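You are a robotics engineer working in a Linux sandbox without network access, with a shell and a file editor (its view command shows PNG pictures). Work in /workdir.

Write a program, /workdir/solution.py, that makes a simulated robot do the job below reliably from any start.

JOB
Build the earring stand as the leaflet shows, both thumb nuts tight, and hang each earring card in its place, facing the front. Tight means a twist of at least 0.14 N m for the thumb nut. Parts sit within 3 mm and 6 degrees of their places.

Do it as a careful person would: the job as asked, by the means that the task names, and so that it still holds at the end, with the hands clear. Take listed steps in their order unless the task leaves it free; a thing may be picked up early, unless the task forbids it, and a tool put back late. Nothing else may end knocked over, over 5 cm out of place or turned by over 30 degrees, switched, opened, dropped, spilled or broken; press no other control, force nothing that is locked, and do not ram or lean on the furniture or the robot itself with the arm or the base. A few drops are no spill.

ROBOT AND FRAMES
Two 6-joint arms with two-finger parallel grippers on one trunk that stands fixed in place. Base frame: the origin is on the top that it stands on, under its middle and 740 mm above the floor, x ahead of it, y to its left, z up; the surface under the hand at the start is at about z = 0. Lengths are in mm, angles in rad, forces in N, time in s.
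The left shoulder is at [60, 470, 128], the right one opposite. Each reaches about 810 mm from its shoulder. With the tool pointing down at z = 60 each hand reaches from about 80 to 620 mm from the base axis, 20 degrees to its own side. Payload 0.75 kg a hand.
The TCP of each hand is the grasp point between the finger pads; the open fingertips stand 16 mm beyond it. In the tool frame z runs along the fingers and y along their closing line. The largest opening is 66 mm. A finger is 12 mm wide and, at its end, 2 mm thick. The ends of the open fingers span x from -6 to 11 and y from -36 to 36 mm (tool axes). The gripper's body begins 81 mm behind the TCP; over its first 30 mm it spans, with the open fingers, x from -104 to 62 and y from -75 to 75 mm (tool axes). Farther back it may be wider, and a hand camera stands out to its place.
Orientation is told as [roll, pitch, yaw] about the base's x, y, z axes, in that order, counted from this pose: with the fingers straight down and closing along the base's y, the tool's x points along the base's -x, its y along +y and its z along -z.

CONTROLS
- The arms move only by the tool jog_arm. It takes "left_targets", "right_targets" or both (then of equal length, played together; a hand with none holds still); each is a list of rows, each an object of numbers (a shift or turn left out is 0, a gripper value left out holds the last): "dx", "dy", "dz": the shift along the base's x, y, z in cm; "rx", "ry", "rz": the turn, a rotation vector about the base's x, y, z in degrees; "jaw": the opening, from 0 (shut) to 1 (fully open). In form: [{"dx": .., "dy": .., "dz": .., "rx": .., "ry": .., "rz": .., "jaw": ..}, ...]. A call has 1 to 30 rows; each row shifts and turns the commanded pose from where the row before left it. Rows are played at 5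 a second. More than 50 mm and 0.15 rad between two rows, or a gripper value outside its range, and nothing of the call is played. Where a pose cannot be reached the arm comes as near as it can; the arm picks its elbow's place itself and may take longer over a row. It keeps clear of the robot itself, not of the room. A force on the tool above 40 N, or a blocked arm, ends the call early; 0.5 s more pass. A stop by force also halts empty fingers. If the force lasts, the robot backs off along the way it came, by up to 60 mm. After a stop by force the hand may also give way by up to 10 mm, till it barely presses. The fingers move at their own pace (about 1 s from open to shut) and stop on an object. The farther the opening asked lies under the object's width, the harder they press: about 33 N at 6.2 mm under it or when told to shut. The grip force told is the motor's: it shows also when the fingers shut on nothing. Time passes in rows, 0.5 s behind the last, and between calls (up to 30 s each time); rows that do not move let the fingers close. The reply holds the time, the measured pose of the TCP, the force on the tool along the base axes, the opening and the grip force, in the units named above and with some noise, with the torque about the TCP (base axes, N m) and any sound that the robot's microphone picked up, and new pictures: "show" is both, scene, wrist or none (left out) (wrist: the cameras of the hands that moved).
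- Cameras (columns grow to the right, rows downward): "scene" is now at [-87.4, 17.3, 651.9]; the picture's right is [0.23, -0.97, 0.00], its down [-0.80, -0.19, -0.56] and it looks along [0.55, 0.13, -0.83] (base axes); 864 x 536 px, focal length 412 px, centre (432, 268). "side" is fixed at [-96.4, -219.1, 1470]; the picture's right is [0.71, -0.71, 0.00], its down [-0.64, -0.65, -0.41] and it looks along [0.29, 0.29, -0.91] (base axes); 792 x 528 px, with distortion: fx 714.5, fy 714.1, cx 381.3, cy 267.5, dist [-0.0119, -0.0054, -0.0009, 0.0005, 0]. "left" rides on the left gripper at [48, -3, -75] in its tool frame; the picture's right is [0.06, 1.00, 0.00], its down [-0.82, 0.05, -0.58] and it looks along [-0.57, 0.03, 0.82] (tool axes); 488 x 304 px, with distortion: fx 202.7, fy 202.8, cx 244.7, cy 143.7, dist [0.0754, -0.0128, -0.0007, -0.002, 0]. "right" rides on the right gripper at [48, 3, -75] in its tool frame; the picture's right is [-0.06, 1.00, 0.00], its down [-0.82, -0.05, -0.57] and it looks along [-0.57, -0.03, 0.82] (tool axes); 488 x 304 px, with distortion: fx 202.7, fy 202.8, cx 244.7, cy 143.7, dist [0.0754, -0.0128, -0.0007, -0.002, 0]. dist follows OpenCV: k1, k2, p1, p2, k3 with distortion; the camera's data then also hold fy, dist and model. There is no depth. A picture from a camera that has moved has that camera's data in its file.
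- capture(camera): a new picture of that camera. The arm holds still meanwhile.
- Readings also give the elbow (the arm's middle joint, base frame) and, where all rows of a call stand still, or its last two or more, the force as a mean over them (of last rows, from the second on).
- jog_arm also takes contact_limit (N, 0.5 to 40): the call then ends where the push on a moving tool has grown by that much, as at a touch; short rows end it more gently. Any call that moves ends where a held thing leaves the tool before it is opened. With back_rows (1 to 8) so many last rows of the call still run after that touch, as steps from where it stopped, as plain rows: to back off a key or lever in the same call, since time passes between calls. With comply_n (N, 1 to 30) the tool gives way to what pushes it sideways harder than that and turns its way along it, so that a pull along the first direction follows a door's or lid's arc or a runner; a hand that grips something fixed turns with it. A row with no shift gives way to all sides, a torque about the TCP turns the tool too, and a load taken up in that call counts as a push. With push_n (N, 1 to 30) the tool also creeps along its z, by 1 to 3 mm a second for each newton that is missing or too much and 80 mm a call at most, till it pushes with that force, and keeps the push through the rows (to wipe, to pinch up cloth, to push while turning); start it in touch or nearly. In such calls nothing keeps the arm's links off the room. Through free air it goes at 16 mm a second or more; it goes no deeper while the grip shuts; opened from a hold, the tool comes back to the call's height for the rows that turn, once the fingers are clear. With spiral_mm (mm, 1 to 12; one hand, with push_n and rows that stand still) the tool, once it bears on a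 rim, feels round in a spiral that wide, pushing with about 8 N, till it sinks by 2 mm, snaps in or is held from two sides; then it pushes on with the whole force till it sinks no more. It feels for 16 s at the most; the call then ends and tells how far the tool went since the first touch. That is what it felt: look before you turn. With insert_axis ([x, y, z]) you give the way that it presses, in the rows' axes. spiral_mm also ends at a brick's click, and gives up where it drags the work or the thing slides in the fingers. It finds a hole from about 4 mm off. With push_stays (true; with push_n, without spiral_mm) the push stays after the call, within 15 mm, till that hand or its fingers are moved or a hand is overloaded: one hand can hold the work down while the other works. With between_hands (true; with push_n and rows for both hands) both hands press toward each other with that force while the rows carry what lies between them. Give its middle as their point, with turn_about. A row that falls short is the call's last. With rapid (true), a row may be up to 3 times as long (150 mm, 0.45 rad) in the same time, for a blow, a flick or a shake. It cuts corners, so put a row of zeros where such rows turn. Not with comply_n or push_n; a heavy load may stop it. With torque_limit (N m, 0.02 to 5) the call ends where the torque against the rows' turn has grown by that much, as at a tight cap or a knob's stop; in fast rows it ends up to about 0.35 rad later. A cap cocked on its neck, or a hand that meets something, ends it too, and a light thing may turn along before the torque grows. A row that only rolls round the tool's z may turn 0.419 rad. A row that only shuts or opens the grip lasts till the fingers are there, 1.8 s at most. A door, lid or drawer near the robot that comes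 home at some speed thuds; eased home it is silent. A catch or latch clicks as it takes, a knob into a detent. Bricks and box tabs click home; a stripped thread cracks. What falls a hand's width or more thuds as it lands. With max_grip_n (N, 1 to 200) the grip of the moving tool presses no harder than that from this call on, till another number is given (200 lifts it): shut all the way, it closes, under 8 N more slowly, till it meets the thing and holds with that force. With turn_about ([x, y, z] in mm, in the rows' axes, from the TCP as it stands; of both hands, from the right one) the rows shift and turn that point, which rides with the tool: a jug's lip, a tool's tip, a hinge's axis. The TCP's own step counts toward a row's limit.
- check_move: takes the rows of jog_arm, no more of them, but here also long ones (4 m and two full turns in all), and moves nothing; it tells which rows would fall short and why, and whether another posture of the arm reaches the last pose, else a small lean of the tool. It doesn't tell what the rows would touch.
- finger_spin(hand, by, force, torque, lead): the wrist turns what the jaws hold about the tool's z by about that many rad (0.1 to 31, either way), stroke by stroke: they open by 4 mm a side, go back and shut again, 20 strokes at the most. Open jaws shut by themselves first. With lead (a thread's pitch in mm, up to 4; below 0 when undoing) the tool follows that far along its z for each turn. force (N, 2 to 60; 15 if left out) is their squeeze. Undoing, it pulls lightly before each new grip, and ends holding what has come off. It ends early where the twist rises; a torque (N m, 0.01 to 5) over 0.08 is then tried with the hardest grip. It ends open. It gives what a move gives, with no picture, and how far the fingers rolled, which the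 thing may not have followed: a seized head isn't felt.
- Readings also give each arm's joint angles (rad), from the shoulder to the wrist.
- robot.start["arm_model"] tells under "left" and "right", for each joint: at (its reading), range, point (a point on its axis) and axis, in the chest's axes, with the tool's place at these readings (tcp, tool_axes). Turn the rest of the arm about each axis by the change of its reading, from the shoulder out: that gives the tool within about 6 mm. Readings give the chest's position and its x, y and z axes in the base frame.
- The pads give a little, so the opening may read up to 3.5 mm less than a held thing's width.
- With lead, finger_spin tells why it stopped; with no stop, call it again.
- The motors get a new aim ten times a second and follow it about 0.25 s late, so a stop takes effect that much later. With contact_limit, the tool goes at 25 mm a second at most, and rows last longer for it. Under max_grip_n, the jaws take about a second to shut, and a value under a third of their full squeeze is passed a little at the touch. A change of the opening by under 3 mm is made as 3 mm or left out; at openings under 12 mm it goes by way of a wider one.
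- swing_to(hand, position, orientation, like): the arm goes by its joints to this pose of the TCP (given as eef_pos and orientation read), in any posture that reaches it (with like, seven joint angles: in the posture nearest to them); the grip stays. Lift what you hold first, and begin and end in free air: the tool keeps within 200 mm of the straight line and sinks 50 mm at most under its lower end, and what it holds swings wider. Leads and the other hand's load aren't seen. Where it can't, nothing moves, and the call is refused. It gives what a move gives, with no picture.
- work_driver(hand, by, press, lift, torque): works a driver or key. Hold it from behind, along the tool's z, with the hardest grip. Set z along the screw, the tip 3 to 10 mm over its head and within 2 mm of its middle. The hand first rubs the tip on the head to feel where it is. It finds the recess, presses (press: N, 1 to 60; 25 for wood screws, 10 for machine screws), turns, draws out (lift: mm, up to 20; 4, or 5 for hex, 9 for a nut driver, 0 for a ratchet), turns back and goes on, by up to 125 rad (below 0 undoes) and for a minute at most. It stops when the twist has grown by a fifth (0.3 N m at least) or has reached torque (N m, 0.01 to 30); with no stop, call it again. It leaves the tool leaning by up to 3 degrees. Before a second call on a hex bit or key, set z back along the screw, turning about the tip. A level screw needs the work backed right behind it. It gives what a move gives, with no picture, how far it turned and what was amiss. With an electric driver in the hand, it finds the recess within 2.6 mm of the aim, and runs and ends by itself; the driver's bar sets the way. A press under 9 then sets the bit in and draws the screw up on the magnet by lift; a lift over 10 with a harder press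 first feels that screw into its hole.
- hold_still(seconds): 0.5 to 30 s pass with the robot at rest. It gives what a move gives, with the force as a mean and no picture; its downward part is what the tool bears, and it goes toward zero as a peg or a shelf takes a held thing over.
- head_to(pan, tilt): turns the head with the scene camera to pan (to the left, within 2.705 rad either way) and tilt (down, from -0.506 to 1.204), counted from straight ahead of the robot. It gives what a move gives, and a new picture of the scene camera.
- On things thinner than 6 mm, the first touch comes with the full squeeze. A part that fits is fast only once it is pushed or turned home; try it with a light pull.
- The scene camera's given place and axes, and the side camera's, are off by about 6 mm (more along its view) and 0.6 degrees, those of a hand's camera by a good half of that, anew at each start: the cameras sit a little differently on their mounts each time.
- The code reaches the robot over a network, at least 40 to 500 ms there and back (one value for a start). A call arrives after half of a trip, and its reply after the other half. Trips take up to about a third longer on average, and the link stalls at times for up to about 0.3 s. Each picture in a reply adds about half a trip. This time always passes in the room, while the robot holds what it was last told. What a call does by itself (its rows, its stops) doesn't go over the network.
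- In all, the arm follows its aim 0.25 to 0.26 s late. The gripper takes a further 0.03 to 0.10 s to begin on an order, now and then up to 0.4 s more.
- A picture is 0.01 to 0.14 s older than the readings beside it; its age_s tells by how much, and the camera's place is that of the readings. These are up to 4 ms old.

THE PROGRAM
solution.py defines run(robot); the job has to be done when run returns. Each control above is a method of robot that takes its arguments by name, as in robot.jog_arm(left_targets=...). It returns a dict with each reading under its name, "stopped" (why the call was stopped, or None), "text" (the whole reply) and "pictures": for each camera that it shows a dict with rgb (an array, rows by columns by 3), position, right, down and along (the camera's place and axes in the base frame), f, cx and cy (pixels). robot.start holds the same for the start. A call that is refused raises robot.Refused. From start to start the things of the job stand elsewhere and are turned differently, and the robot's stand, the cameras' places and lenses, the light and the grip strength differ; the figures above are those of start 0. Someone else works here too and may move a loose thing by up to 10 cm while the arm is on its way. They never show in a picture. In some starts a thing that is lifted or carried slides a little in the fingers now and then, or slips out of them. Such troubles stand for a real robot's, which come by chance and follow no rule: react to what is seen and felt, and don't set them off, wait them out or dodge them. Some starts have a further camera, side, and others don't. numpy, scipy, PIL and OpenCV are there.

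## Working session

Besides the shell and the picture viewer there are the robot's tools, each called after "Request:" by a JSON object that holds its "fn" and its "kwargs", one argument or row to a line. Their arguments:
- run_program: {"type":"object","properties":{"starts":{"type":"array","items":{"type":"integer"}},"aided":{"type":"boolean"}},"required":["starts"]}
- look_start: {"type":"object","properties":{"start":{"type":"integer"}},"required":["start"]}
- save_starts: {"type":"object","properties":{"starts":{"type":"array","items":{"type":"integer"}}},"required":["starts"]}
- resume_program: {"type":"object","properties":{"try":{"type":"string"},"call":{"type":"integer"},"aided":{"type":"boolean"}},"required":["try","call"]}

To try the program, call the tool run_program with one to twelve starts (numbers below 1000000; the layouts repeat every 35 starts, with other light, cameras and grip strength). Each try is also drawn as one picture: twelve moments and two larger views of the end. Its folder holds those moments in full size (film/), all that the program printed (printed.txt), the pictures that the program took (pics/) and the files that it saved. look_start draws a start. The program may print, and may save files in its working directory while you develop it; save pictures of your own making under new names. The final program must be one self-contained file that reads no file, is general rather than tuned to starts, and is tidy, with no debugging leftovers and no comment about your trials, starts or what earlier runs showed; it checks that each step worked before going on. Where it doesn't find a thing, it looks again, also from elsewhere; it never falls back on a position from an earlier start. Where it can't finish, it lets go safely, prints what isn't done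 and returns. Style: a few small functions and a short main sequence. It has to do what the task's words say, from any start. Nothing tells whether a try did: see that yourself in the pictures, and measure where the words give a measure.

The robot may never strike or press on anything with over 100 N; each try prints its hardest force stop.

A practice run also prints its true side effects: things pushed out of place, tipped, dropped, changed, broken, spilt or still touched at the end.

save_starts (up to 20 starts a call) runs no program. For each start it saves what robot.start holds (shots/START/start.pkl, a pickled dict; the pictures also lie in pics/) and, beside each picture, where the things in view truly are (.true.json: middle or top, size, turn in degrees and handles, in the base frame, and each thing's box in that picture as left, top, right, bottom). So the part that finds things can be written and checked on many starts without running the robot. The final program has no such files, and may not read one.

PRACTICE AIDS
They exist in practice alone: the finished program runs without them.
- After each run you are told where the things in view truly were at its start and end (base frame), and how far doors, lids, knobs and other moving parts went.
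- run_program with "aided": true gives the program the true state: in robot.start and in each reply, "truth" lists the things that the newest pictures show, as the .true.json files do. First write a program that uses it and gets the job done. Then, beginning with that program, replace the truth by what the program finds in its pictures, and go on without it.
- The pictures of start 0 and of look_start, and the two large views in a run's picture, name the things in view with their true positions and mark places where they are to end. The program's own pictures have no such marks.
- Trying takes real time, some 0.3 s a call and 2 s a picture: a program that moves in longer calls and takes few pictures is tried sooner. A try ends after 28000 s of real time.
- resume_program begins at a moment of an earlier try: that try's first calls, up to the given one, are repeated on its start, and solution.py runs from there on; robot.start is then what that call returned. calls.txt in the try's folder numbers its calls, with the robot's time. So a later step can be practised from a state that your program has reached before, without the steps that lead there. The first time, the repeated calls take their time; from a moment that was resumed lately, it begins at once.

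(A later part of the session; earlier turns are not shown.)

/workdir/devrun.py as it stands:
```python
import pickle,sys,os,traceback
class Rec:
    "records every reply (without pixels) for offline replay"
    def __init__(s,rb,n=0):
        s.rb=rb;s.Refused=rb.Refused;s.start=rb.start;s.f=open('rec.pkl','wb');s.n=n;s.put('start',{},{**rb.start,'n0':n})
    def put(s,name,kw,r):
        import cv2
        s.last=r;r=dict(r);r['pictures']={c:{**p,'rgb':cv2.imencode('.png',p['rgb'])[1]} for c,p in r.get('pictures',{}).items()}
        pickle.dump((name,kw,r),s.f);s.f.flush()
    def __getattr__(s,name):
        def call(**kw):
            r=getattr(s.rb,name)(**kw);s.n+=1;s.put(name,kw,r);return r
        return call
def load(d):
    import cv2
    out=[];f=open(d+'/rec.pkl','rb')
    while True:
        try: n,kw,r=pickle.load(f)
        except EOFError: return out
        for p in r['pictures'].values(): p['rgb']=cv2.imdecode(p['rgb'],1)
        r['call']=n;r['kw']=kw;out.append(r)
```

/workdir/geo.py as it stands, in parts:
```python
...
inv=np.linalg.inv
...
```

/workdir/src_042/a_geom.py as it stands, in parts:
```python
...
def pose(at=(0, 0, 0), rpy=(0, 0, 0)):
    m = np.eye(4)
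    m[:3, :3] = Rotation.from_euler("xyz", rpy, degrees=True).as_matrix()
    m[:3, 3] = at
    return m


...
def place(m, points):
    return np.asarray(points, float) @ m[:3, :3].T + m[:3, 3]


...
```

Request:
{"fn": "run_program", "kwargs": {
  "starts": [1,2,4,7,9,10,12,13,16,17,29,34],
  "aided": true
}}

```text
start 1: the program ran to its end; ended at 1338 s after 698 calls; force stops 0; side effects: none; picture: runs/045_start1/film.png
truly, at the start (base frame, mm): earring stand base middle [415.0, 194.0, 18.0], turned -87.0 degrees; stepped side middle [405.0, 494.0, 84.0], turned -88.0 degrees; stepped side middle [406.0, 454.0, 84.0], turned -88.0 degrees; card rail middle [403.0, 340.0, 32.0], turned 2.0 degrees; card rail middle [402.0, 366.0, 32.0], turned 2.0 degrees; card rail middle [401.0, 392.0, 32.0], turned 2.0 degrees; stall sign middle [400.0, 418.0, 45.0], turned 2.0 degrees; earring card middle [418.0, -23.0, 31.0], turned -81.0 degrees; earring card middle [354.0, 23.0, 31.0], turned -81.0 degrees; earring card middle [482.0, -70.0, 31.0], turned -81.0 degrees; earring card middle [371.0, -87.0, 31.0], turned -81.0 degrees; earring card middle [409.0, 32.0, 31.0], turned -81.0 degrees; earring card middle [473.0, -15.0, 31.0], turned -81.0 degrees; earring card middle [426.0, -79.0, 31.0], turned -81.0 degrees; earring card middle [362.0, -32.0, 31.0], turned -81.0 degrees; earring card middle [465.0, 40.0, 31.0], turned -81.0 degrees
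truly, at the end (base frame, mm): earring stand base middle [410.0, 197.0, 18.0], turned -89.0 degrees; stepped side middle [410.0, 282.0, 84.0], turned -89.0 degrees; stepped side middle [413.0, 113.0, 84.0], turned -89.0 degrees; card rail middle [386.0, 197.0, 74.0], turned 91.0 degrees; card rail middle [424.0, 197.0, 102.0], turned 91.0 degrees; card rail middle [462.0, 198.0, 130.0], turned -89.0 degrees; stall sign middle [487.0, 199.0, 171.0], turned -89.0 degrees; earring card middle [384.0, 249.0, 61.0], turned -89.0 degrees; earring card middle [460.0, 249.0, 117.0], turned -89.0 degrees; earring card middle [386.0, 143.0, 61.0], turned -89.0 degrees; earring card middle [423.0, 250.0, 89.0], turned -89.0 degrees; earring card middle [424.0, 197.0, 89.0], turned -89.0 degrees; earring card middle [425.0, 144.0, 89.0], turned -89.0 degrees; earring card middle [462.0, 145.0, 117.0], turned -89.0 degrees; earring card middle [462.0, 198.0, 117.0], turned -89.0 degrees; earring card middle [385.0, 197.0, 61.0], turned -89.0 degrees
['22:the pink card is not where it was', 'DONE', 'side 1.1/0 rail 0.4/0 sign 1.2/0 card 1.6/3']

start 2: the program ran to its end; ended at 1501 s after 734 calls; force stops 0; side effects: none; picture: runs/045_start2/film.png
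truly, at the start (base frame, mm): earring stand base middle [225.0, 195.0, 18.0], turned -177.0 degrees; stepped side middle [381.0, 511.0, 84.0], turned -94.0 degrees; stepped side middle [379.0, 471.0, 84.0], turned -94.0 degrees; card rail middle [364.0, 358.0, 32.0], turned -4.0 degrees; card rail middle [365.0, 384.0, 32.0], turned -4.0 degrees; card rail middle [367.0, 410.0, 32.0], turned -4.0 degrees; stall sign middle [369.0, 435.0, 45.0], turned -4.0 degrees; earring card middle [436.0, 23.0, 31.0], turned -92.0 degrees; earring card middle [381.0, 80.0, 31.0], turned -92.0 degrees; earring card middle [490.0, -35.0, 31.0], turned -92.0 degrees; earring card middle [378.0, -32.0, 31.0], turned -92.0 degrees; earring card middle [437.0, 79.0, 31.0], turned -92.0 degrees; earring card middle [492.0, 21.0, 31.0], turned -92.0 degrees; earring card middle [434.0, -33.0, 31.0], turned -92.0 degrees; earring card middle [380.0, 24.0, 31.0], turned -92.0 degrees; earring card middle [493.0, 77.0, 31.0], turned -92.0 degrees
truly, at the end (base frame, mm): earring stand base middle [214.0, 196.0, 18.0], turned -173.0 degrees; stepped side middle [298.0, 204.0, 84.0], turned -173.0 degrees; stepped side middle [129.0, 184.0, 84.0], turned -173.0 degrees; card rail middle [210.0, 220.0, 74.0], turned 7.0 degrees; card rail middle [215.0, 183.0, 102.0], turned 7.0 degrees; card rail middle [219.0, 145.0, 130.0], turned 7.0 degrees; stall sign middle [222.0, 119.0, 171.0], turned 7.0 degrees; earring card middle [263.0, 227.0, 61.0], turned -173.0 degrees; earring card middle [272.0, 151.0, 117.0], turned -173.0 degrees; earring card middle [158.0, 214.0, 61.0], turned -173.0 degrees; earring card middle [267.0, 189.0, 89.0], turned -173.0 degrees; earring card middle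 [215.0, 183.0, 89.0], turned -173.0 degrees; earring card middle [163.0, 177.0, 89.0], turned -173.0 degrees; earring card middle [167.0, 139.0, 117.0], turned -173.0 degrees; earring card middle [220.0, 145.0, 117.0], turned -173.0 degrees; earring card middle [209.0, 221.0, 61.0], turned -173.0 degrees
['DONE', 'side 0.9/0 rail 1.5/0 sign 1.6/0 card 2.1/1']

start 4: the program ran to its end; ended at 1758 s after 779 calls; force stops 0; side effects: none; picture: runs/045_start4/film.png
truly, at the start (base frame, mm): earring stand base middle [404.0, 213.0, 18.0], turned -92.0 degrees; stepped side middle [360.0, 515.0, 84.0], turned -89.0 degrees; stepped side middle [361.0, 475.0, 84.0], turned -89.0 degrees; card rail middle [355.0, 361.0, 32.0], turned 1.0 degrees; card rail middle [355.0, 387.0, 32.0], turned 1.0 degrees; card rail middle [354.0, 413.0, 32.0], turned 1.0 degrees; stall sign middle [354.0, 439.0, 45.0], turned 1.0 degrees; earring card middle [435.0, -19.0, 31.0], turned -93.0 degrees; earring card middle [382.0, 39.0, 31.0], turned -93.0 degrees; earring card middle [489.0, -78.0, 31.0], turned -93.0 degrees; earring card middle [377.0, -73.0, 31.0], turned -93.0 degrees; earring card middle [438.0, 36.0, 31.0], turned -93.0 degrees; earring card middle [491.0, -22.0, 31.0], turned -93.0 degrees; earring card middle [433.0, -75.0, 31.0], turned -93.0 degrees; earring card middle [379.0, -17.0, 31.0], turned -93.0 degrees; earring card middle [494.0, 34.0, 31.0], turned -93.0 degrees
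truly, at the end (base frame, mm): earring stand base middle [409.0, 214.0, 18.0], turned -95.0 degrees; stepped side middle [419.0, 298.0, 84.0], turned -95.0 degrees; stepped side middle [403.0, 129.0, 84.0], turned -95.0 degrees; card rail middle [385.0, 215.0, 74.0], turned -95.0 degrees; card rail middle [423.0, 212.0, 102.0], turned -95.0 degrees; card rail middle [461.0, 209.0, 130.0], turned -95.0 degrees; stall sign middle [486.0, 207.0, 171.0], turned -95.0 degrees; earring card middle [389.0, 267.0, 61.0], turned -95.0 degrees; earring card middle [466.0, 261.0, 117.0], turned -95.0 degrees; earring card middle [380.0, 165.0, 61.0], turned -95.0 degrees; earring card middle [428.0, 265.0, 89.0], turned -95.0 degrees; earring card middle [423.0, 212.0, 89.0], turned -95.0 degrees; earring card middle [418.0, 162.0, 89.0], turned -95.0 degrees; earring card middle [456.0, 158.0, 117.0], turned -95.0 degrees; earring card middle [461.0, 209.0, 117.0], turned -95.0 degrees; earring card middle [385.0, 215.0, 61.0], turned -95.0 degrees
['2:a nut is not where it was', '16: 8 (left hand): the held thing left the tool', 'DONE', 'side 0.8/0 rail 1.1/0 sign 0.7/0 card 1.2/3']

start 7: the program ran to its end; ended at 2437 s after 1112 calls; force stops 0; side effects: es card21 is still touched; picture: runs/045_start7/film.png
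truly, at the start (base frame, mm): earring stand base middle [387.0, 196.0, 18.0], turned -87.0 degrees; stepped side middle [389.0, 507.0, 84.0], turned -86.0 degrees; stepped side middle [392.0, 467.0, 84.0], turned -86.0 degrees; card rail middle [391.0, 353.0, 32.0], turned 4.0 degrees; card rail middle [390.0, 379.0, 32.0], turned 4.0 degrees; card rail middle [388.0, 405.0, 32.0], turned 4.0 degrees; stall sign middle [386.0, 431.0, 45.0], turned 4.0 degrees; earring card middle [432.0, -20.0, 31.0], turned -87.0 degrees; earring card middle [373.0, 33.0, 31.0], turned -87.0 degrees; earring card middle [491.0, -73.0, 31.0], turned -87.0 degrees; earring card middle [379.0, -79.0, 31.0], turned -87.0 degrees; earring card middle [429.0, 36.0, 31.0], turned -87.0 degrees; earring card middle [488.0, -17.0, 31.0], turned -87.0 degrees; earring card middle [435.0, -76.0, 31.0], turned -87.0 degrees; earring card middle [376.0, -23.0, 31.0], turned -87.0 degrees; earring card middle [485.0, 39.0, 31.0], turned -87.0 degrees
truly, at the end (base frame, mm): earring stand base middle [390.0, 198.0, 18.0], turned -89.0 degrees; stepped side middle [390.0, 283.0, 84.0], turned -89.0 degrees; stepped side middle [394.0, 113.0, 84.0], turned -88.0 degrees; card rail middle [366.0, 197.0, 74.0], turned 91.0 degrees; card rail middle [403.0, 199.0, 102.0], turned -89.0 degrees; card rail middle [441.0, 193.0, 136.0], turned -89.0 degrees; stall sign middle [469.0, 200.0, 171.0], turned -89.0 degrees; earring card middle [184.0, -24.0, 31.0], turned -89.0 degrees; earring card middle [440.0, 249.0, 123.0], turned -89.0 degrees; earring card middle [240.0, -75.0, 31.0], turned -89.0 degrees; earring card middle [129.0, -83.0, 31.0], turned -89.0 degrees; earring card middle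 [182.0, 33.0, 31.0], turned -89.0 degrees; earring card middle [238.0, -22.0, 31.0], turned -89.0 degrees; earring card middle [442.0, 145.0, 123.0], turned -89.0 degrees; earring card middle [230.0, 53.0, 250.0], turned 69.0 degrees; earring card middle [238.0, 31.0, 31.0], turned -89.0 degrees
['13:the black is not between the fingers', '13:the black is not between the fingers', '13:the black card is not where it was', '13:the black card is not where it was', '13:the black card does not go onto its rail', '13: 17 (left hand): the held thing left the too', '13:the cream card is not where it was', '13:the cream card is not where it was', '13:the cream card does not go onto its rail', '13:the cream card does not go onto its rail', '13:the cream card does not go onto its rail', '13:the cream card is not where it was', 'FAILED 13@1111', 'side 0.5/0 rail 8.5/7 sign 1.2/7 card 109.7/7']

start 9: the program ran to its end; ended at 1222 s after 615 calls; force stops 0; side effects: none; picture: runs/045_start9/film.png
truly, at the start (base frame, mm): earring stand base middle [375.0, 185.0, 18.0], turned -89.0 degrees; stepped side middle [416.0, 496.0, 84.0], turned -92.0 degrees; stepped side middle [414.0, 456.0, 84.0], turned -92.0 degrees; card rail middle [403.0, 342.0, 32.0], turned -2.0 degrees; card rail middle [404.0, 368.0, 32.0], turned -2.0 degrees; card rail middle [405.0, 394.0, 32.0], turned -2.0 degrees; stall sign middle [405.0, 420.0, 45.0], turned -2.0 degrees; earring card middle [434.0, -33.0, 31.0], turned -85.0 degrees; earring card middle [374.0, 18.0, 31.0], turned -85.0 degrees; earring card middle [494.0, -85.0, 31.0], turned -85.0 degrees; earring card middle [383.0, -94.0, 31.0], turned -85.0 degrees; earring card middle [429.0, 22.0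, 31.0], turned -85.0 degrees; earring card middle [490.0, -29.0, 31.0], turned -85.0 degrees; earring card middle [439.0, -89.0, 31.0], turned -85.0 degrees; earring card middle [378.0, -38.0, 31.0], turned -85.0 degrees; earring card middle [485.0, 27.0, 31.0], turned -85.0 degrees
truly, at the end (base frame, mm): earring stand base middle [372.0, 187.0, 18.0], turned -88.0 degrees; stepped side middle [372.0, 272.0, 84.0], turned -88.0 degrees; stepped side middle [377.0, 102.0, 84.0], turned -88.0 degrees; card rail middle [349.0, 186.0, 74.0], turned -88.0 degrees; card rail middle [386.0, 188.0, 102.0], turned 92.0 degrees; card rail middle [424.0, 188.0, 130.0], turned -88.0 degrees; stall sign middle [451.0, 189.0, 171.0], turned -88.0 degrees; earring card middle [347.0, 237.0, 61.0], turned -88.0 degrees; earring card middle [423.0, 239.0, 117.0], turned -88.0 degrees; earring card middle [350.0, 136.0, 61.0], turned -88.0 degrees; earring card middle [385.0, 240.0, 89.0], turned -88.0 degrees; earring card middle [386.0, 187.0, 89.0], turned -88.0 degrees; earring card middle [388.0, 135.0, 89.0], turned -88.0 degrees; earring card middle [425.0, 135.0, 117.0], turned -88.0 degrees; earring card middle [424.0, 188.0, 117.0], turned -88.0 degrees; earring card middle [348.0, 187.0, 61.0], turned -88.0 degrees
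['DONE', 'side 1.0/0 rail 1.0/0 sign 1.3/0 card 2.2/3']

start 10: the program ran to its end; ended at 1416 s after 705 calls; force stops 0; side effects: none; picture: runs/045_start10/film.png
truly, at the start (base frame, mm): earring stand base middle [353.0, 189.0, 18.0], turned -169.0 degrees; stepped side middle [287.0, 510.0, 84.0], turned -83.0 degrees; stepped side middle [292.0, 470.0, 84.0], turned -83.0 degrees; card rail middle [299.0, 356.0, 32.0], turned 7.0 degrees; card rail middle [296.0, 382.0, 32.0], turned 7.0 degrees; card rail middle [292.0, 407.0, 32.0], turned 7.0 degrees; stall sign middle [289.0, 433.0, 45.0], turned 7.0 degrees; earring card middle [411.0, -39.0, 31.0], turned -96.0 degrees; earring card middle [361.0, 22.0, 31.0], turned -96.0 degrees; earring card middle [461.0, -100.0, 31.0], turned -96.0 degrees; earring card middle [350.0, -89.0, 31.0], turned -96.0 degrees; earring card middle [416.0, 17.0, 31.0], turned -96.0 degrees; earring card middle [467.0, -44.0, 31.0], turned -96.0 degrees; earring card middle [405.0, -95.0, 31.0], turned -96.0 degrees; earring card middle [355.0, -33.0, 31.0], turned -96.0 degrees; earring card middle [472.0, 11.0, 31.0], turned -96.0 degrees
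truly, at the end (base frame, mm): earring stand base middle [346.0, 192.0, 18.0], turned -167.0 degrees; stepped side middle [430.0, 210.0, 84.0], turned -167.0 degrees; stepped side middle [263.0, 170.0, 84.0], turned -167.0 degrees; card rail middle [340.0, 216.0, 74.0], turned 13.0 degrees; card rail middle [349.0, 179.0, 102.0], turned 13.0 degrees; card rail middle [358.0, 142.0, 130.0], turned 13.0 degrees; stall sign middle [363.0, 116.0, 171.0], turned 13.0 degrees; earring card middle [390.0, 228.0, 61.0], turned -167.0 degrees; earring card middle [409.0, 154.0, 117.0], turned -167.0 degrees; earring card middle [288.0, 204.0, 61.0], turned -167.0 degrees; earring card middle [400.0, 191.0, 89.0], turned -167.0 degrees; earring card middle [348.0, 179.0, 89.0], turned -167.0 degrees; earring card middle [297.0, 167.0, 89.0], turned -167.0 degrees; earring card middle [306.0, 130.0, 117.0], turned -167.0 degrees; earring card middle [357.0, 142.0, 117.0], turned -167.0 degrees; earring card middle [341.0, 216.0, 61.0], turned -167.0 degrees
['DONE', 'side 1.1/0 rail 0.9/0 sign 0.5/0 card 1.8/2']

start 12: the program ran to its end; ended at 2362 s after 883 calls; force stops 0; side effects: none; picture: runs/045_start12/film.png
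truly, at the start (base frame, mm): earring stand base middle [381.0, 253.0, 18.0], turned -81.0 degrees; stepped side middle [308.0, 568.0, 84.0], turned -93.0 degrees; stepped side middle [306.0, 528.0, 84.0], turned -93.0 degrees; card rail middle [293.0, 415.0, 32.0], turned -3.0 degrees; card rail middle [294.0, 441.0, 32.0], turned -3.0 degrees; card rail middle [295.0, 467.0, 32.0], turned -3.0 degrees; stall sign middle [296.0, 493.0, 45.0], turned -3.0 degrees; earring card middle [417.0, 13.0, 31.0], turned -95.0 degrees; earring card middle [366.0, 73.0, 31.0], turned -95.0 degrees; earring card middle [469.0, -47.0, 31.0], turned -95.0 degrees; earring card middle [357.0, -38.0, 31.0], turned -95.0 degrees; earring card middle [422.0, 69.0, 31.0], turned -95.0 degrees; earring card middle [473.0, 8.0, 31.0], turned -95.0 degrees; earring card middle [413.0, -43.0, 31.0], turned -95.0 degrees; earring card middle [361.0, 17.0, 31.0], turned -95.0 degrees; earring card middle [478.0, 64.0, 31.0], turned -95.0 degrees
truly, at the end (base frame, mm): earring stand base middle [381.0, 252.0, 18.0], turned -81.0 degrees; stepped side middle [370.0, 336.0, 84.0], turned -81.0 degrees; stepped side middle [397.0, 168.0, 84.0], turned -81.0 degrees; card rail middle [358.0, 248.0, 74.0], turned -81.0 degrees; card rail middle [395.0, 254.0, 102.0], turned -81.0 degrees; card rail middle [432.0, 260.0, 130.0], turned -81.0 degrees; stall sign middle [459.0, 264.0, 171.0], turned -81.0 degrees; earring card middle [254.0, 21.0, 31.0], turned -99.0 degrees; earring card middle [424.0, 312.0, 117.0], turned -81.0 degrees; earring card middle [300.0, -42.0, 31.0], turned -99.0 degrees; earring card middle [189.0, -27.0, 31.0], turned -99.0 degrees; earring card middle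 [263.0, 76.0, 31.0], turned -99.0 degrees; earring card middle [309.0, 11.0, 31.0], turned -99.0 degrees; earring card middle [422.0, 210.0, 21.0], turned -81.0 degrees; earring card middle [433.0, 260.0, 117.0], turned -81.0 degrees; earring card middle [318.0, 65.0, 31.0], turned -99.0 degrees
['11: 16 (left hand): the held thing left the too', '11:the black is not to be found', '11:the vise is not where it was', '11:the vise is not where it was', '11:the black is not to be found', '11:the black is not to be found', 'FAILED 11@882', 'side 0.8/0 rail 0.7/7 sign 1.0/0 card 94.7/85']

start 13: the program ran to its end; ended at 1238 s after 638 calls; force stops 0; side effects: none; picture: runs/045_start13/film.png
truly, at the start (base frame, mm): earring stand base middle [190.0, 166.0, 18.0], turned 101.0 degrees; stepped side middle [380.0, 512.0, 84.0], turned -81.0 degrees; stepped side middle [386.0, 472.0, 84.0], turned -81.0 degrees; card rail middle [395.0, 358.0, 32.0], turned 9.0 degrees; card rail middle [391.0, 384.0, 32.0], turned 9.0 degrees; card rail middle [387.0, 410.0, 32.0], turned 9.0 degrees; stall sign middle [383.0, 435.0, 45.0], turned 9.0 degrees; earring card middle [414.0, 57.0, 31.0], turned -101.0 degrees; earring card middle [370.0, 123.0, 31.0], turned -101.0 degrees; earring card middle [458.0, -9.0, 31.0], turned -101.0 degrees; earring card middle [348.0, 13.0, 31.0], turned -101.0 degrees; earring card middle [425.0, 112.0, 31.0], turned -101.0 degrees; earring card middle [469.0, 46.0, 31.0], turned -101.0 degrees; earring card middle [403.0, 2.0, 31.0], turned -101.0 degrees; earring card middle [359.0, 68.0, 31.0], turned -101.0 degrees; earring card middle [480.0, 101.0, 31.0], turned -101.0 degrees
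truly, at the end (base frame, mm): earring stand base middle [190.0, 169.0, 18.0], turned 101.0 degrees; stepped side middle [204.0, 85.0, 84.0], turned 101.0 degrees; stepped side middle [172.0, 252.0, 84.0], turned 101.0 degrees; card rail middle [214.0, 173.0, 74.0], turned -79.0 degrees; card rail middle [177.0, 166.0, 102.0], turned -79.0 degrees; card rail middle [140.0, 159.0, 130.0], turned -79.0 degrees; stall sign middle [114.0, 154.0, 171.0], turned -79.0 degrees; earring card middle [224.0, 122.0, 61.0], turned 101.0 degrees; earring card middle [150.0, 107.0, 117.0], turned 101.0 degrees; earring card middle [205.0, 224.0, 61.0], turned 101.0 degrees; earring card middle [187.0, 114.0, 89.0], turned 101.0 degrees; earring card middle [177.0, 166.0, 89.0], turned 101.0 degrees; earring card middle [167.0, 217.0, 89.0], turned 101.0 degrees; earring card middle [130.0, 209.0, 117.0], turned 101.0 degrees; earring card middle [140.0, 160.0, 117.0], turned 101.0 degrees; earring card middle [215.0, 173.0, 61.0], turned 101.0 degrees
['DONE', 'side 0.3/0 rail 1.0/0 sign 0.6/0 card 1.4/1']

start 16: the program ran to its end; ended at 1374 s after 660 calls; force stops 0; side effects: none; picture: runs/045_start16/film.png
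truly, at the start (base frame, mm): earring stand base middle [389.0, 194.0, 18.0], turned 17.0 degrees; stepped side middle [363.0, 514.0, 84.0], turned -92.0 degrees; stepped side middle [362.0, 474.0, 84.0], turned -92.0 degrees; card rail middle [351.0, 360.0, 32.0], turned -2.0 degrees; card rail middle [351.0, 386.0, 32.0], turned -2.0 degrees; card rail middle [352.0, 412.0, 32.0], turned -2.0 degrees; stall sign middle [353.0, 438.0, 45.0], turned -2.0 degrees; earring card middle [416.0, -39.0, 31.0], turned -96.0 degrees; earring card middle [366.0, 23.0, 31.0], turned -96.0 degrees; earring card middle [465.0, -101.0, 31.0], turned -96.0 degrees; earring card middle [354.0, -88.0, 31.0], turned -96.0 degrees; earring card middle [422.0, 17.0, 31.0], turned -96.0 degrees; earring card middle [472.0, -45.0, 31.0], turned -96.0 degrees; earring card middle [410.0, -95.0, 31.0], turned -96.0 degrees; earring card middle [360.0, -33.0, 31.0], turned -96.0 degrees; earring card middle [478.0, 11.0, 31.0], turned -96.0 degrees
truly, at the end (base frame, mm): earring stand base middle [389.0, 195.0, 18.0], turned 18.0 degrees; stepped side middle [308.0, 170.0, 84.0], turned 18.0 degrees; stepped side middle [469.0, 224.0, 84.0], turned 19.0 degrees; card rail middle [396.0, 172.0, 74.0], turned -161.0 degrees; card rail middle [385.0, 208.0, 102.0], turned 19.0 degrees; card rail middle [373.0, 244.0, 130.0], turned 19.0 degrees; stall sign middle [365.0, 269.0, 171.0], turned 19.0 degrees; earring card middle [348.0, 155.0, 61.0], turned 19.0 degrees; earring card middle [324.0, 227.0, 117.0], turned 19.0 degrees; earring card middle [445.0, 188.0, 61.0], turned 19.0 degrees; earring card middle [336.0, 191.0, 89.0], turned 19.0 degrees; earring card middle [385.0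, 208.0, 89.0], turned 19.0 degrees; earring card middle [433.0, 224.0, 89.0], turned 19.0 degrees; earring card middle [422.0, 260.0, 117.0], turned 19.0 degrees; earring card middle [373.0, 244.0, 117.0], turned 19.0 degrees; earring card middle [398.0, 172.0, 61.0], turned 19.0 degrees
['DONE', 'side 0.9/0 rail 0.5/0 sign 0.2/0 card 1.5/1']

start 17: the program ran to its end; ended at 1307 s after 663 calls; force stops 0; side effects: none; picture: runs/045_start17/film.png
truly, at the start (base frame, mm): earring stand base middle [354.0, 229.0, 18.0], turned -91.0 degrees; stepped side middle [285.0, 542.0, 84.0], turned -95.0 degrees; stepped side middle [281.0, 502.0, 84.0], turned -95.0 degrees; card rail middle [263.0, 389.0, 32.0], turned -5.0 degrees; card rail middle [266.0, 415.0, 32.0], turned -5.0 degrees; card rail middle [268.0, 441.0, 32.0], turned -5.0 degrees; stall sign middle [270.0, 467.0, 45.0], turned -5.0 degrees; earring card middle [381.0, 5.0, 31.0], turned -91.0 degrees; earring card middle [326.0, 63.0, 31.0], turned -91.0 degrees; earring card middle [436.0, -52.0, 31.0], turned -91.0 degrees; earring card middle [324.0, -49.0, 31.0], turned -91.0 degrees; earring card middle [382.0, 61.0, 31.0], turned -91.0 degrees; earring card middle [437.0, 4.0, 31.0], turned -91.0 degrees; earring card middle [380.0, -51.0, 31.0], turned -91.0 degrees; earring card middle [325.0, 7.0, 31.0], turned -91.0 degrees; earring card middle [438.0, 60.0, 31.0], turned -91.0 degrees
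truly, at the end (base frame, mm): earring stand base middle [360.0, 222.0, 18.0], turned -89.0 degrees; stepped side middle [360.0, 307.0, 84.0], turned -89.0 degrees; stepped side middle [364.0, 137.0, 84.0], turned -89.0 degrees; card rail middle [336.0, 222.0, 74.0], turned -89.0 degrees; card rail middle [374.0, 222.0, 102.0], turned -89.0 degrees; card rail middle [412.0, 223.0, 130.0], turned -89.0 degrees; stall sign middle [438.0, 224.0, 171.0], turned -89.0 degrees; earring card middle [334.0, 273.0, 61.0], turned -89.0 degrees; earring card middle [410.0, 276.0, 117.0], turned -89.0 degrees; earring card middle [337.0, 168.0, 61.0], turned -89.0 degrees; earring card middle [372.0, 275.0, 89.0], turned -89.0 degrees; earring card middle [374.0, 222.0, 89.0], turned -89.0 degrees; earring card middle [375.0, 170.0, 89.0], turned -89.0 degrees; earring card middle [413.0, 170.0, 117.0], turned -89.0 degrees; earring card middle [412.0, 222.0, 117.0], turned -89.0 degrees; earring card middle [336.0, 220.0, 61.0], turned -89.0 degrees
['DONE', 'side 0.5/0 rail 0.4/0 sign 0.6/0 card 1.7/4']

start 29: the program ran to its end; ended at 2137 s after 974 calls; force stops 3, the hardest at 40 N; side effects: es card00 on the floor; picture: runs/045_start29/film.png
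truly, at the start (base frame, mm): earring stand base middle [222.0, 176.0, 18.0], turned -172.0 degrees; stepped side middle [279.0, 501.0, 84.0], turned -91.0 degrees; stepped side middle [278.0, 461.0, 84.0], turned -91.0 degrees; card rail middle [268.0, 347.0, 32.0], turned -1.0 degrees; card rail middle [269.0, 373.0, 32.0], turned -1.0 degrees; card rail middle [269.0, 399.0, 32.0], turned -1.0 degrees; stall sign middle [269.0, 425.0, 45.0], turned -1.0 degrees; earring card middle [388.0, -45.0, 31.0], turned -85.0 degrees; earring card middle [328.0, 6.0, 31.0], turned -85.0 degrees; earring card middle [449.0, -97.0, 31.0], turned -85.0 degrees; earring card middle [337.0, -106.0, 31.0], turned -85.0 degrees; earring card middle [384.0, 10.0, 31.0], turned -85.0 degrees; earring card middle [444.0, -41.0, 31.0], turned -85.0 degrees; earring card middle [393.0, -101.0, 31.0], turned -85.0 degrees; earring card middle [333.0, -50.0, 31.0], turned -85.0 degrees; earring card middle [440.0, 15.0, 31.0], turned -85.0 degrees
truly, at the end (base frame, mm): earring stand base middle [223.0, 176.0, 18.0], turned -174.0 degrees; stepped side middle [307.0, 183.0, 84.0], turned -174.0 degrees; stepped side middle [138.0, 164.0, 84.0], turned -174.0 degrees; card rail middle [223.0, 200.0, 80.0], turned 6.0 degrees; card rail middle [224.0, 162.0, 102.0], turned 6.0 degrees; card rail middle [228.0, 124.0, 130.0], turned 6.0 degrees; stall sign middle [231.0, 98.0, 171.0], turned 7.0 degrees; earring card middle [200.0, 544.0, -737.0], turned 99.0 degrees; earring card middle [280.0, 130.0, 117.0], turned -174.0 degrees; earring card middle [255.0, -103.0, 31.0], turned -87.0 degrees; earring card middle [276.0, 168.0, 89.0], turned -174.0 degrees; earring card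 middle [223.0, 162.0, 89.0], turned -174.0 degrees; earring card middle [172.0, 156.0, 89.0], turned -174.0 degrees; earring card middle [176.0, 119.0, 117.0], turned -174.0 degrees; earring card middle [230.0, 125.0, 117.0], turned -174.0 degrees; earring card middle [251.0, -2.0, 31.0], turned -88.0 degrees
['20: 8 (left hand): the force on the tool passed', '20: 8 (left hand): the force on the tool passed', '20: 16 (left hand): the held thing left the too', '20: 2 (left hand): the force on the tool passed', '20:the pink lies where it cannot be gripped', '20:the pink lies where it cannot be gripped', 'FAILED 20@973', 'side 1.3/0 rail 6.5/6 sign 0.5/0 card 48.1/6']

start 34: the program ran to its end; ended at 1314 s after 682 calls; force stops 0; side effects: none; picture: runs/045_start34/film.png
truly, at the start (base frame, mm): earring stand base middle [197.0, 148.0, 18.0], turned 83.0 degrees; stepped side middle [416.0, 504.0, 84.0], turned -89.0 degrees; stepped side middle [417.0, 464.0, 84.0], turned -89.0 degrees; card rail middle [412.0, 350.0, 32.0], turned 1.0 degrees; card rail middle [411.0, 376.0, 32.0], turned 1.0 degrees; card rail middle [411.0, 402.0, 32.0], turned 1.0 degrees; stall sign middle [410.0, 428.0, 45.0], turned 1.0 degrees; earring card middle [430.0, 12.0, 31.0], turned -89.0 degrees; earring card middle [373.0, 67.0, 31.0], turned -89.0 degrees; earring card middle [487.0, -43.0, 31.0], turned -89.0 degrees; earring card middle [375.0, -45.0, 31.0], turned -89.0 degrees; earring card middle [429.0, 68.0, 31.0], turned -89.0 degrees; earring card middle [486.0, 13.0, 31.0], turned -89.0 degrees; earring card middle [431.0, -44.0, 31.0], turned -89.0 degrees; earring card middle [374.0, 11.0, 31.0], turned -89.0 degrees; earring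 card middle [485.0, 69.0, 31.0], turned -89.0 degrees
truly, at the end (base frame, mm): earring stand base middle [201.0, 150.0, 18.0], turned 83.0 degrees; stepped side middle [190.0, 66.0, 84.0], turned 83.0 degrees; stepped side middle [209.0, 234.0, 84.0], turned 83.0 degrees; card rail middle [226.0, 147.0, 74.0], turned -97.0 degrees; card rail middle [188.0, 151.0, 102.0], turned -97.0 degrees; card rail middle [150.0, 156.0, 130.0], turned -97.0 degrees; stall sign middle [124.0, 159.0, 171.0], turned -97.0 degrees; earring card middle [220.0, 96.0, 61.0], turned 83.0 degrees; earring card middle [144.0, 104.0, 117.0], turned 83.0 degrees; earring card middle [232.0, 198.0, 61.0], turned 83.0 degrees; earring card middle [182.0, 100.0, 89.0], turned 83.0 degrees; earring card middle [188.0, 152.0, 89.0], turned 83.0 degrees; earring card middle [194.0, 203.0, 89.0], turned 83.0 degrees; earring card middle [156.0, 208.0, 117.0], turned 83.0 degrees; earring card middle [151.0, 157.0, 117.0], turned 83.0 degrees; earring card middle [226.0, 147.0, 61.0], turned 83.0 degrees
['DONE', 'side 1.3/0 rail 1.2/0 sign 0.7/0 card 1.3/1']
```

```bash
cd /workdir; grep -n "STEP\|Trouble\|TRUE" runs/045_start7/log.txt | cut -d: -f2- | cut -c1-90 | sed -n 5,22p; cat > zt.py <<'E'
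"zt.py RUN:START name from to : truth changes of things with that name, in the stand's frame"
from dev import *
from devrun import load
d='runs/%s_start%s'%tuple(sys.argv[1].split(':'));L=load(d);n0=L[0].get('n0',0);last=None;S=None
for n,r in enumerate(L):
    n+=n0;T=r.get('truth') or []
    for t in T:
        if t['name']=='earring stand base': S=inv(pose(t['centre'][:2]+[0],(0,0,t['yaw'])))
    if S is None or not int(sys.argv[3])<=n<=int(sys.argv[4]): continue
    C=sorted((tuple(np.rint(place(S,t['centre'])).astype(int).tolist()),t['tilt']) for t in T if sys.argv[2] in t['name'] and abs(place(S,t['centre'])[:2]).max()<130)
    if C and (last is None or len(C)!=len(last) or max(min(norm(np.r_[c[0],c[1]/2]-np.r_[l[0],l[1]/2]) for l in last) for c in C)>2.4): print(n,*['%s/%d'%c for c in C]);last=C
E
python3 zt.py 045:7 rail 250 620
```

```text
310 STEP 4 fit_bar
333 STEP 5 fit_bar
353 STEP 6 fit_bar
374 STEP 7 fit_bar
421 STEP 8 fetch_tray
429 STEP 9 fit_card
447 STEP 10 fit_card
461 STEP 11 fit_card
481 STEP 12 straighten_row
496 STEP 13 check_row
525 Trouble: the black is not between the fingers
543 Trouble: the black is not between the fingers
575 NEAR black 4 [1.22, 0.85, 0.93, 0.9, 0.0, 0.12, 0.0, 0.0, 0.0, 0.0, 0.18, 0.3, 0.47, 0
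610 Trouble: the black card is not where it was
623 Trouble: the black card is not where it was
655 NEAR black 4 [1.21, 0.72, 0.89, 0.9, 0.0, 0.26, 0.26, -0.07, 0.52, 0.0, 0.35, 0.02, 0.
689 Trouble: the black card does not go onto its rail
695 Trouble: a move was cut short: stopped in row 17 (left hand): the held thing left the 
321 (-40, -17, 106)/0
323 (0, -20, 99)/0
325 (0, -21, 92)/0
327 (0, -20, 82)/0
328 (0, -24, 74)/0
342 (-39, 15, 135)/0 (0, -24, 74)/0
344 (0, -24, 74)/0 (0, 16, 128)/1
346 (0, -24, 74)/0 (0, 16, 122)/1
347 (0, -24, 74)/0 (1, 16, 110)/1
348 (-1, 13, 102)/1 (0, -24, 74)/0
362 (-37, 53, 162)/0 (-1, 13, 102)/0 (0, -24, 74)/0
364 (-1, 13, 102)/0 (0, -24, 74)/0 (3, 55, 157)/0
366 (-1, 13, 102)/0 (0, -24, 74)/0 (3, 55, 150)/1
367 (-1, 13, 102)/0 (0, -24, 74)/0 (4, 56, 144)/1
368 (-1, 13, 102)/0 (0, -24, 74)/0 (4, 52, 136)/1
445 (-1, 13, 102)/0 (0, -24, 74)/0 (4, 51, 136)/7
491 (-1, 13, 102)/0 (0, -24, 74)/0 (4, 51, 136)/0
495 (-1, 13, 102)/0 (0, -24, 74)/0 (4, 53, 136)/8
496 (-1, 13, 102)/0 (0, -24, 74)/0 (4, 51, 136)/1
520 (-1, 13, 102)/0 (0, -24, 74)/0 (4, 51, 136)/6
588 (-1, 13, 102)/0 (0, -24, 74)/0 (5, 52, 136)/2
592 (-1, 13, 102)/0 (1, -24, 74)/0 (4, 51, 136)/7
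595 (-1, 13, 102)/0 (1, -24, 74)/0 (4, 53, 136)/10
598 (0, 14, 102)/0 (1, -24, 74)/0 (5, 51, 136)/7
```

```bash
cd /workdir; python3 lg.py 045:7 353 421 "observe" | cut -c1-150 | head -60; cat src/b_parts.py | sed -n 1,102p | grep -n "RAIL\|SIGN\|NOTCH\|SIDE" 
```

```text
353 lo rail stand True 0.76/158 [0.4 -0.2 0 -1.1 0.1 -0.1] 
353 STEP 6 fit_bar 
354 t732 r10 [336 399 76] err [-0.8 -0.3 0.3] [-0.1 0.1 0.1] F [1.1 -1.2 0.8] w 11.2 
355 lo rail rack True 0.66/137 [1.8 -0.4 0 -1.3 0 0] 
356 t735 r6 [389 402 76] err [-1.1 -0.3 -0.6] [-0.1 0.3 0] F [-1.5 0.7 0.1] w 11.2 
358 t737 r2 [390 403 64] err [-0.1 0.4 0.8] [0.1 0.2 0.1] F [-0.3 -0.4 1.0] w 11.2 
359 t738 r3 [390 403 46] err [0 0.9 -0.3] [0.2 0.2 0.3] F [0.0 0.3 1.1] w 11.2 
360 grip (0 200) 1.8 33.0 
361 t741 r3 [390 402 67] err [-0.5 -0.7 -0.3] [-0.3 0 -0.2] F [0.2 -0.7 -1.7] w 1.8 
362 t747 r16 [439 230 175] err [-1.5 -1 0.1] [-0.3 0 0] F [-0.3 0.7 0.7] w 1.8 
364 t749 r5 [441 190 170] err [-0.6 -0.4 0.7] [0 0.1 0.1] F [-2.6 2.4 -1.7] w 1.8 
366 t751 r1 [442 189 163] err [0.5 -0.2 -0.7] [0 0 -0.2] F [0.4 -0.5 1.4] w 1.8 
367 t754 r13 [443 188 157] err [1.3 -1.1 8] [-0.4 -0.7 0] F [1.3 -1.6 6.3] w 1.8 
369 t762 r31 [438 188 149] err [1.2 -0.8 1.8] [0 -0.5 0.1] F [-1.4 0.4 7.3] w 1.8 
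370 t763 r1 [438 188 149] err [1 -0.7 0.5] [0 -0.3 -0.1] F [0.5 -0.5 -0.7] w 1.8 
371 grip (14,) 13.8 0.1 
372 t766 r5 [438 188 183] err [0.3 -0.5 -1.7] [0.1 0.1 -0.1] F [0.1 -0.4 -1.7] w 13.8 
373 t771 r18 [393 187 219] err [-0.3 -1.4 0.9] [-0.3 0.1 0] F [1.4 -2.0 1.3] w 66.0 
374 lo rail stand True 0.77/157 [-0.8 -1.2 -1.3 0.3 0.2 -0.2] 
374 STEP 7 fit_bar 
375 t774 r10 [338 425 92] err [0.4 -1.9 -1.5] [0.1 0.1 -0.1] F [0.7 -0.6 1.1] w 10.8 
376 lo sign rack True 0.50/131 [0.8 0.2 0 0.2 0 0] 
377 t777 r6 [389 429 91] err [0 -0.8 -0.4] [-0.3 0.2 0.1] F [-0.5 0.1 -0.6] w 10.8 
379 t779 r1 [390 429 91] err [0.4 -0.7 0] [0 0 -0.1] F [2.1 -0.4 -0.4] w 10.8 
380 t780 r5 [390 429 61] err [0.4 -0.1 -0.7] [0 -0.3 -0.1] F [-0.9 0.3 0.3] w 10.8 
381 grip (0 200) 1.8 32.5 
382 t783 r3 [389 431 81] err [-0.1 0 -0.3] [-0.1 -0.2 0.4] F [-0.5 0.3 -1.6] w 1.8 
383 t788 r14 [466 234 217] err [0.1 1.1 0.5] [0.1 -0.1 0.3] F [-2.6 2.0 -0.8] w 1.8 
385 t790 r5 [467 189 211] err [0.6 -0.3 1.4] [0 0 0.1] F [-3.1 2.1 -1.5] w 1.8 
387 t792 r2 [467 189 201] err [0.8 -0.1 -2.2] [0.2 0.3 0.3] F [3.2 -2.2 1.2] w 1.8 
388 t793 r1 [467 189 201] err [0.5 0.2 -2] [0 0 0.1] F [3.2 -2.3 0.0] w 1.8 
389 t794 r1 [466 189 206] err [-0.2 0.3 2.4] [0 -0.1 -0.3] F [-0.3 0.2 -1.3] w 1.8 
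390 t798 r14 [466 189 199] err [0.2 0.2 9.6] [-0.5 -0.8 0.2] F [1.6 -1.8 8.4] w 1.8 
392 t806 r31 [463 189 191] err [0.9 0.7 2] [-0.3 -0.5 0.2] F [-0.3 0.1 4.9] w 1.8 
393 t807 r1 [463 190 191] err [0.9 0.8 0.4] [-0.2 -0.4 0.1] F [-2.5 1.7 -2.4] w 1.8 
394 grip (14,) 13.8 0.0 
395 t810 r5 [463 190 226] err [-0.3 0.1 -0.4] [-0.1 0 -0.1] F [-2.1 1.6 -0.5] w 13.8 
396 t815 r18 [418 190 245] err [-0.4 0.1 0.9] [-0.1 -0.1 0.3] F [1.4 -1.4 0.6] w 66.0 
397 lo sign stand True 0.78/118 [-1.5 1.6 3.5 -0.6 -0.2 -0.1] 
398 t817 r2 [403 191 265] err [-0.6 0 0.4] [-0.4 -0.2 0] F [1.7 -1.9 1.2] w 66.0 
399 lo sign stand True 0.77/123 [-2 1.5 3.2 -0.4 0 -0.2] 
400 t822 r19 [461 243 223] err [-0.9 -1.3 2.5] [-0.1 -0.5 0.1] F [1.6 -1.7 0.9] w 11.0 
401 lo sign stand True 0.47/139 [0.8 -1.5 0 1.3 0 -0.2] 
402 t825 r6 [464 188 220] err [0.3 -0.6 0.3] [0.2 0 0.1] F [-2.6 2.1 -3.0] w 11.0 
404 t826 r1 [463 186 216] err [0.3 -1 -1.9] [-0.1 0.2 0] F [2.8 -3.0 0.5] w 11.0 
405 t828 r1 [463 188 218] err [0.1 0.4 -0.6] [0.3 0 -0.1] F [-1.0 -0.5 -1.4] w 11.0 
406 t829 r4 [463 187 187] err [0.5 -0.6 -1.2] [0.2 -0.1 -0.3] F [2.7 -1.5 0.9] w 11.0 
407 grip (0 200) 1.8 32.5 
408 t835 r17 [465 188 201] err [0 1.2 -0.3] [-0.1 -0.1 -0.1] F [-3.5 2.7 -2.8] w 1.8 
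409 t836 r3 [464 187 205] err [0.5 0.5 -3.2] [0 0.4 -0.1] F [2.7 -2.3 1.0] w 1.8 
410 t838 r4 [467 229 214] err [0.7 0.3 -1.8] [0 0 -0.3] F [3.2 -2.4 0.1] w 1.8 
412 t840 r5 [467 187 210] err [0.1 0.7 0.6] [0.2 -0.1 -0.4] F [-2.1 2.7 -1.2] w 1.8 
414 t842 r1 [467 187 202] err [0.2 -0.9 -0.8] [0.1 -0.1 -0.1] F [3.3 -2.8 1.4] w 1.8 
415 t845 r13 [467 186 195] err [0.3 -1.4 5.3] [-0.3 -0.5 0.1] F [2.8 -3.3 4.2] w 1.8 
416 t852 r29 [464 189 184] err [0.5 1.7 -0.8] [0.1 0 0.3] F [0.4 1.2 -0.4] w 1.8 
417 t853 r1 [464 189 183] err [0.5 1.9 -1.2] [0.1 0 0.3] F [0.3 -0.4 1.8] w 1.8 
418 grip (14,) 13.8 0.1 
419 t856 r5 [463 190 216] err [-0.6 0.7 0.7] [0 0 0] F [-3.5 1.7 -1.2] w 13.8 
420 t861 r18 [418 190 245] err [-0.5 -0.4 1] [-0.3 0.1 0.3] F [2.0 -2.3 1.6] w 65.5 
421 lo sign stand True 0.85/125 [1 1.4 -2.5 -0.5 -0.2 0] 
12:TOP, SIDE_X, STUD_Y, STUD_TOP, FOOT = 16, 85, -72, 33, 8
13:NOTCHES = [(-24, 62), (14, 90), (52, 118), (78, 146)]  # (y, height) on a side: three rails, the sign
24:    for x in (-SIDE_X, SIDE_X):
32:    for y, z in NOTCHES:
40:    outline = [(-98, 0), *notch(-SIDE_X, 0, 3.5, 6, 2.3), *notch(SIDE_X, 0, 3.5, 6, 2.3), (98, 0)]
93:BASE, SIDE, RACK = base_shape(), side_shape(), rack_shape()
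100:RAIL, SIGN = bar_shape(20, BIRCH), bar_shape(46, WALNUT)
```

```bash
cd /workdir; python3 ov.py 045:7 355 374 c=1 s=2; sed -n 28,48p src/b_parts.py; python3 lg.py 045:7 353 375 | grep "obs" | cut -c1-150
```

```text
def side_shape():
    outline = [(-56, 0)]
    for y, z in NOTCHES:
        outline += [(y - 12 if z < 140 else 68, z), *notch(y, z, 1.87, -8, 0.8), (min(y + 12, 87), z)]
    outline += [(87, 0), (64, 0), (64, -10), (24, -10), (24, 0)]
    return (plate(outline, 0, -3, 3, BIRCH) + box(-11, 11, -83, -50, 0, FOOT, BIRCH)
            + patch(circle(0, STUD_Y, 3), FOOT, HOLE))


def bar_shape(height, colour):
    outline = [(-98, 0), *notch(-SIDE_X, 0, 3.5, 6, 2.3), *notch(SIDE_X, 0, 3.5, 6, 2.3), (98, 0)]
    return plate(outline + [(98, height), (-98, height)], 1, -1.5, 1.5, colour)


def rack_shape():
    shape = box(-56, 128, -108, 92, 0, 16, BIRCH)
    for y in (-66, 50):
        for x0, x1 in ((26, 34), (38, 60), (64, 86), (90, 112), (116, 124)):
            shape += box(x0, x1, y - 4, y + 4, 16, 29.5, BIRCH)
```

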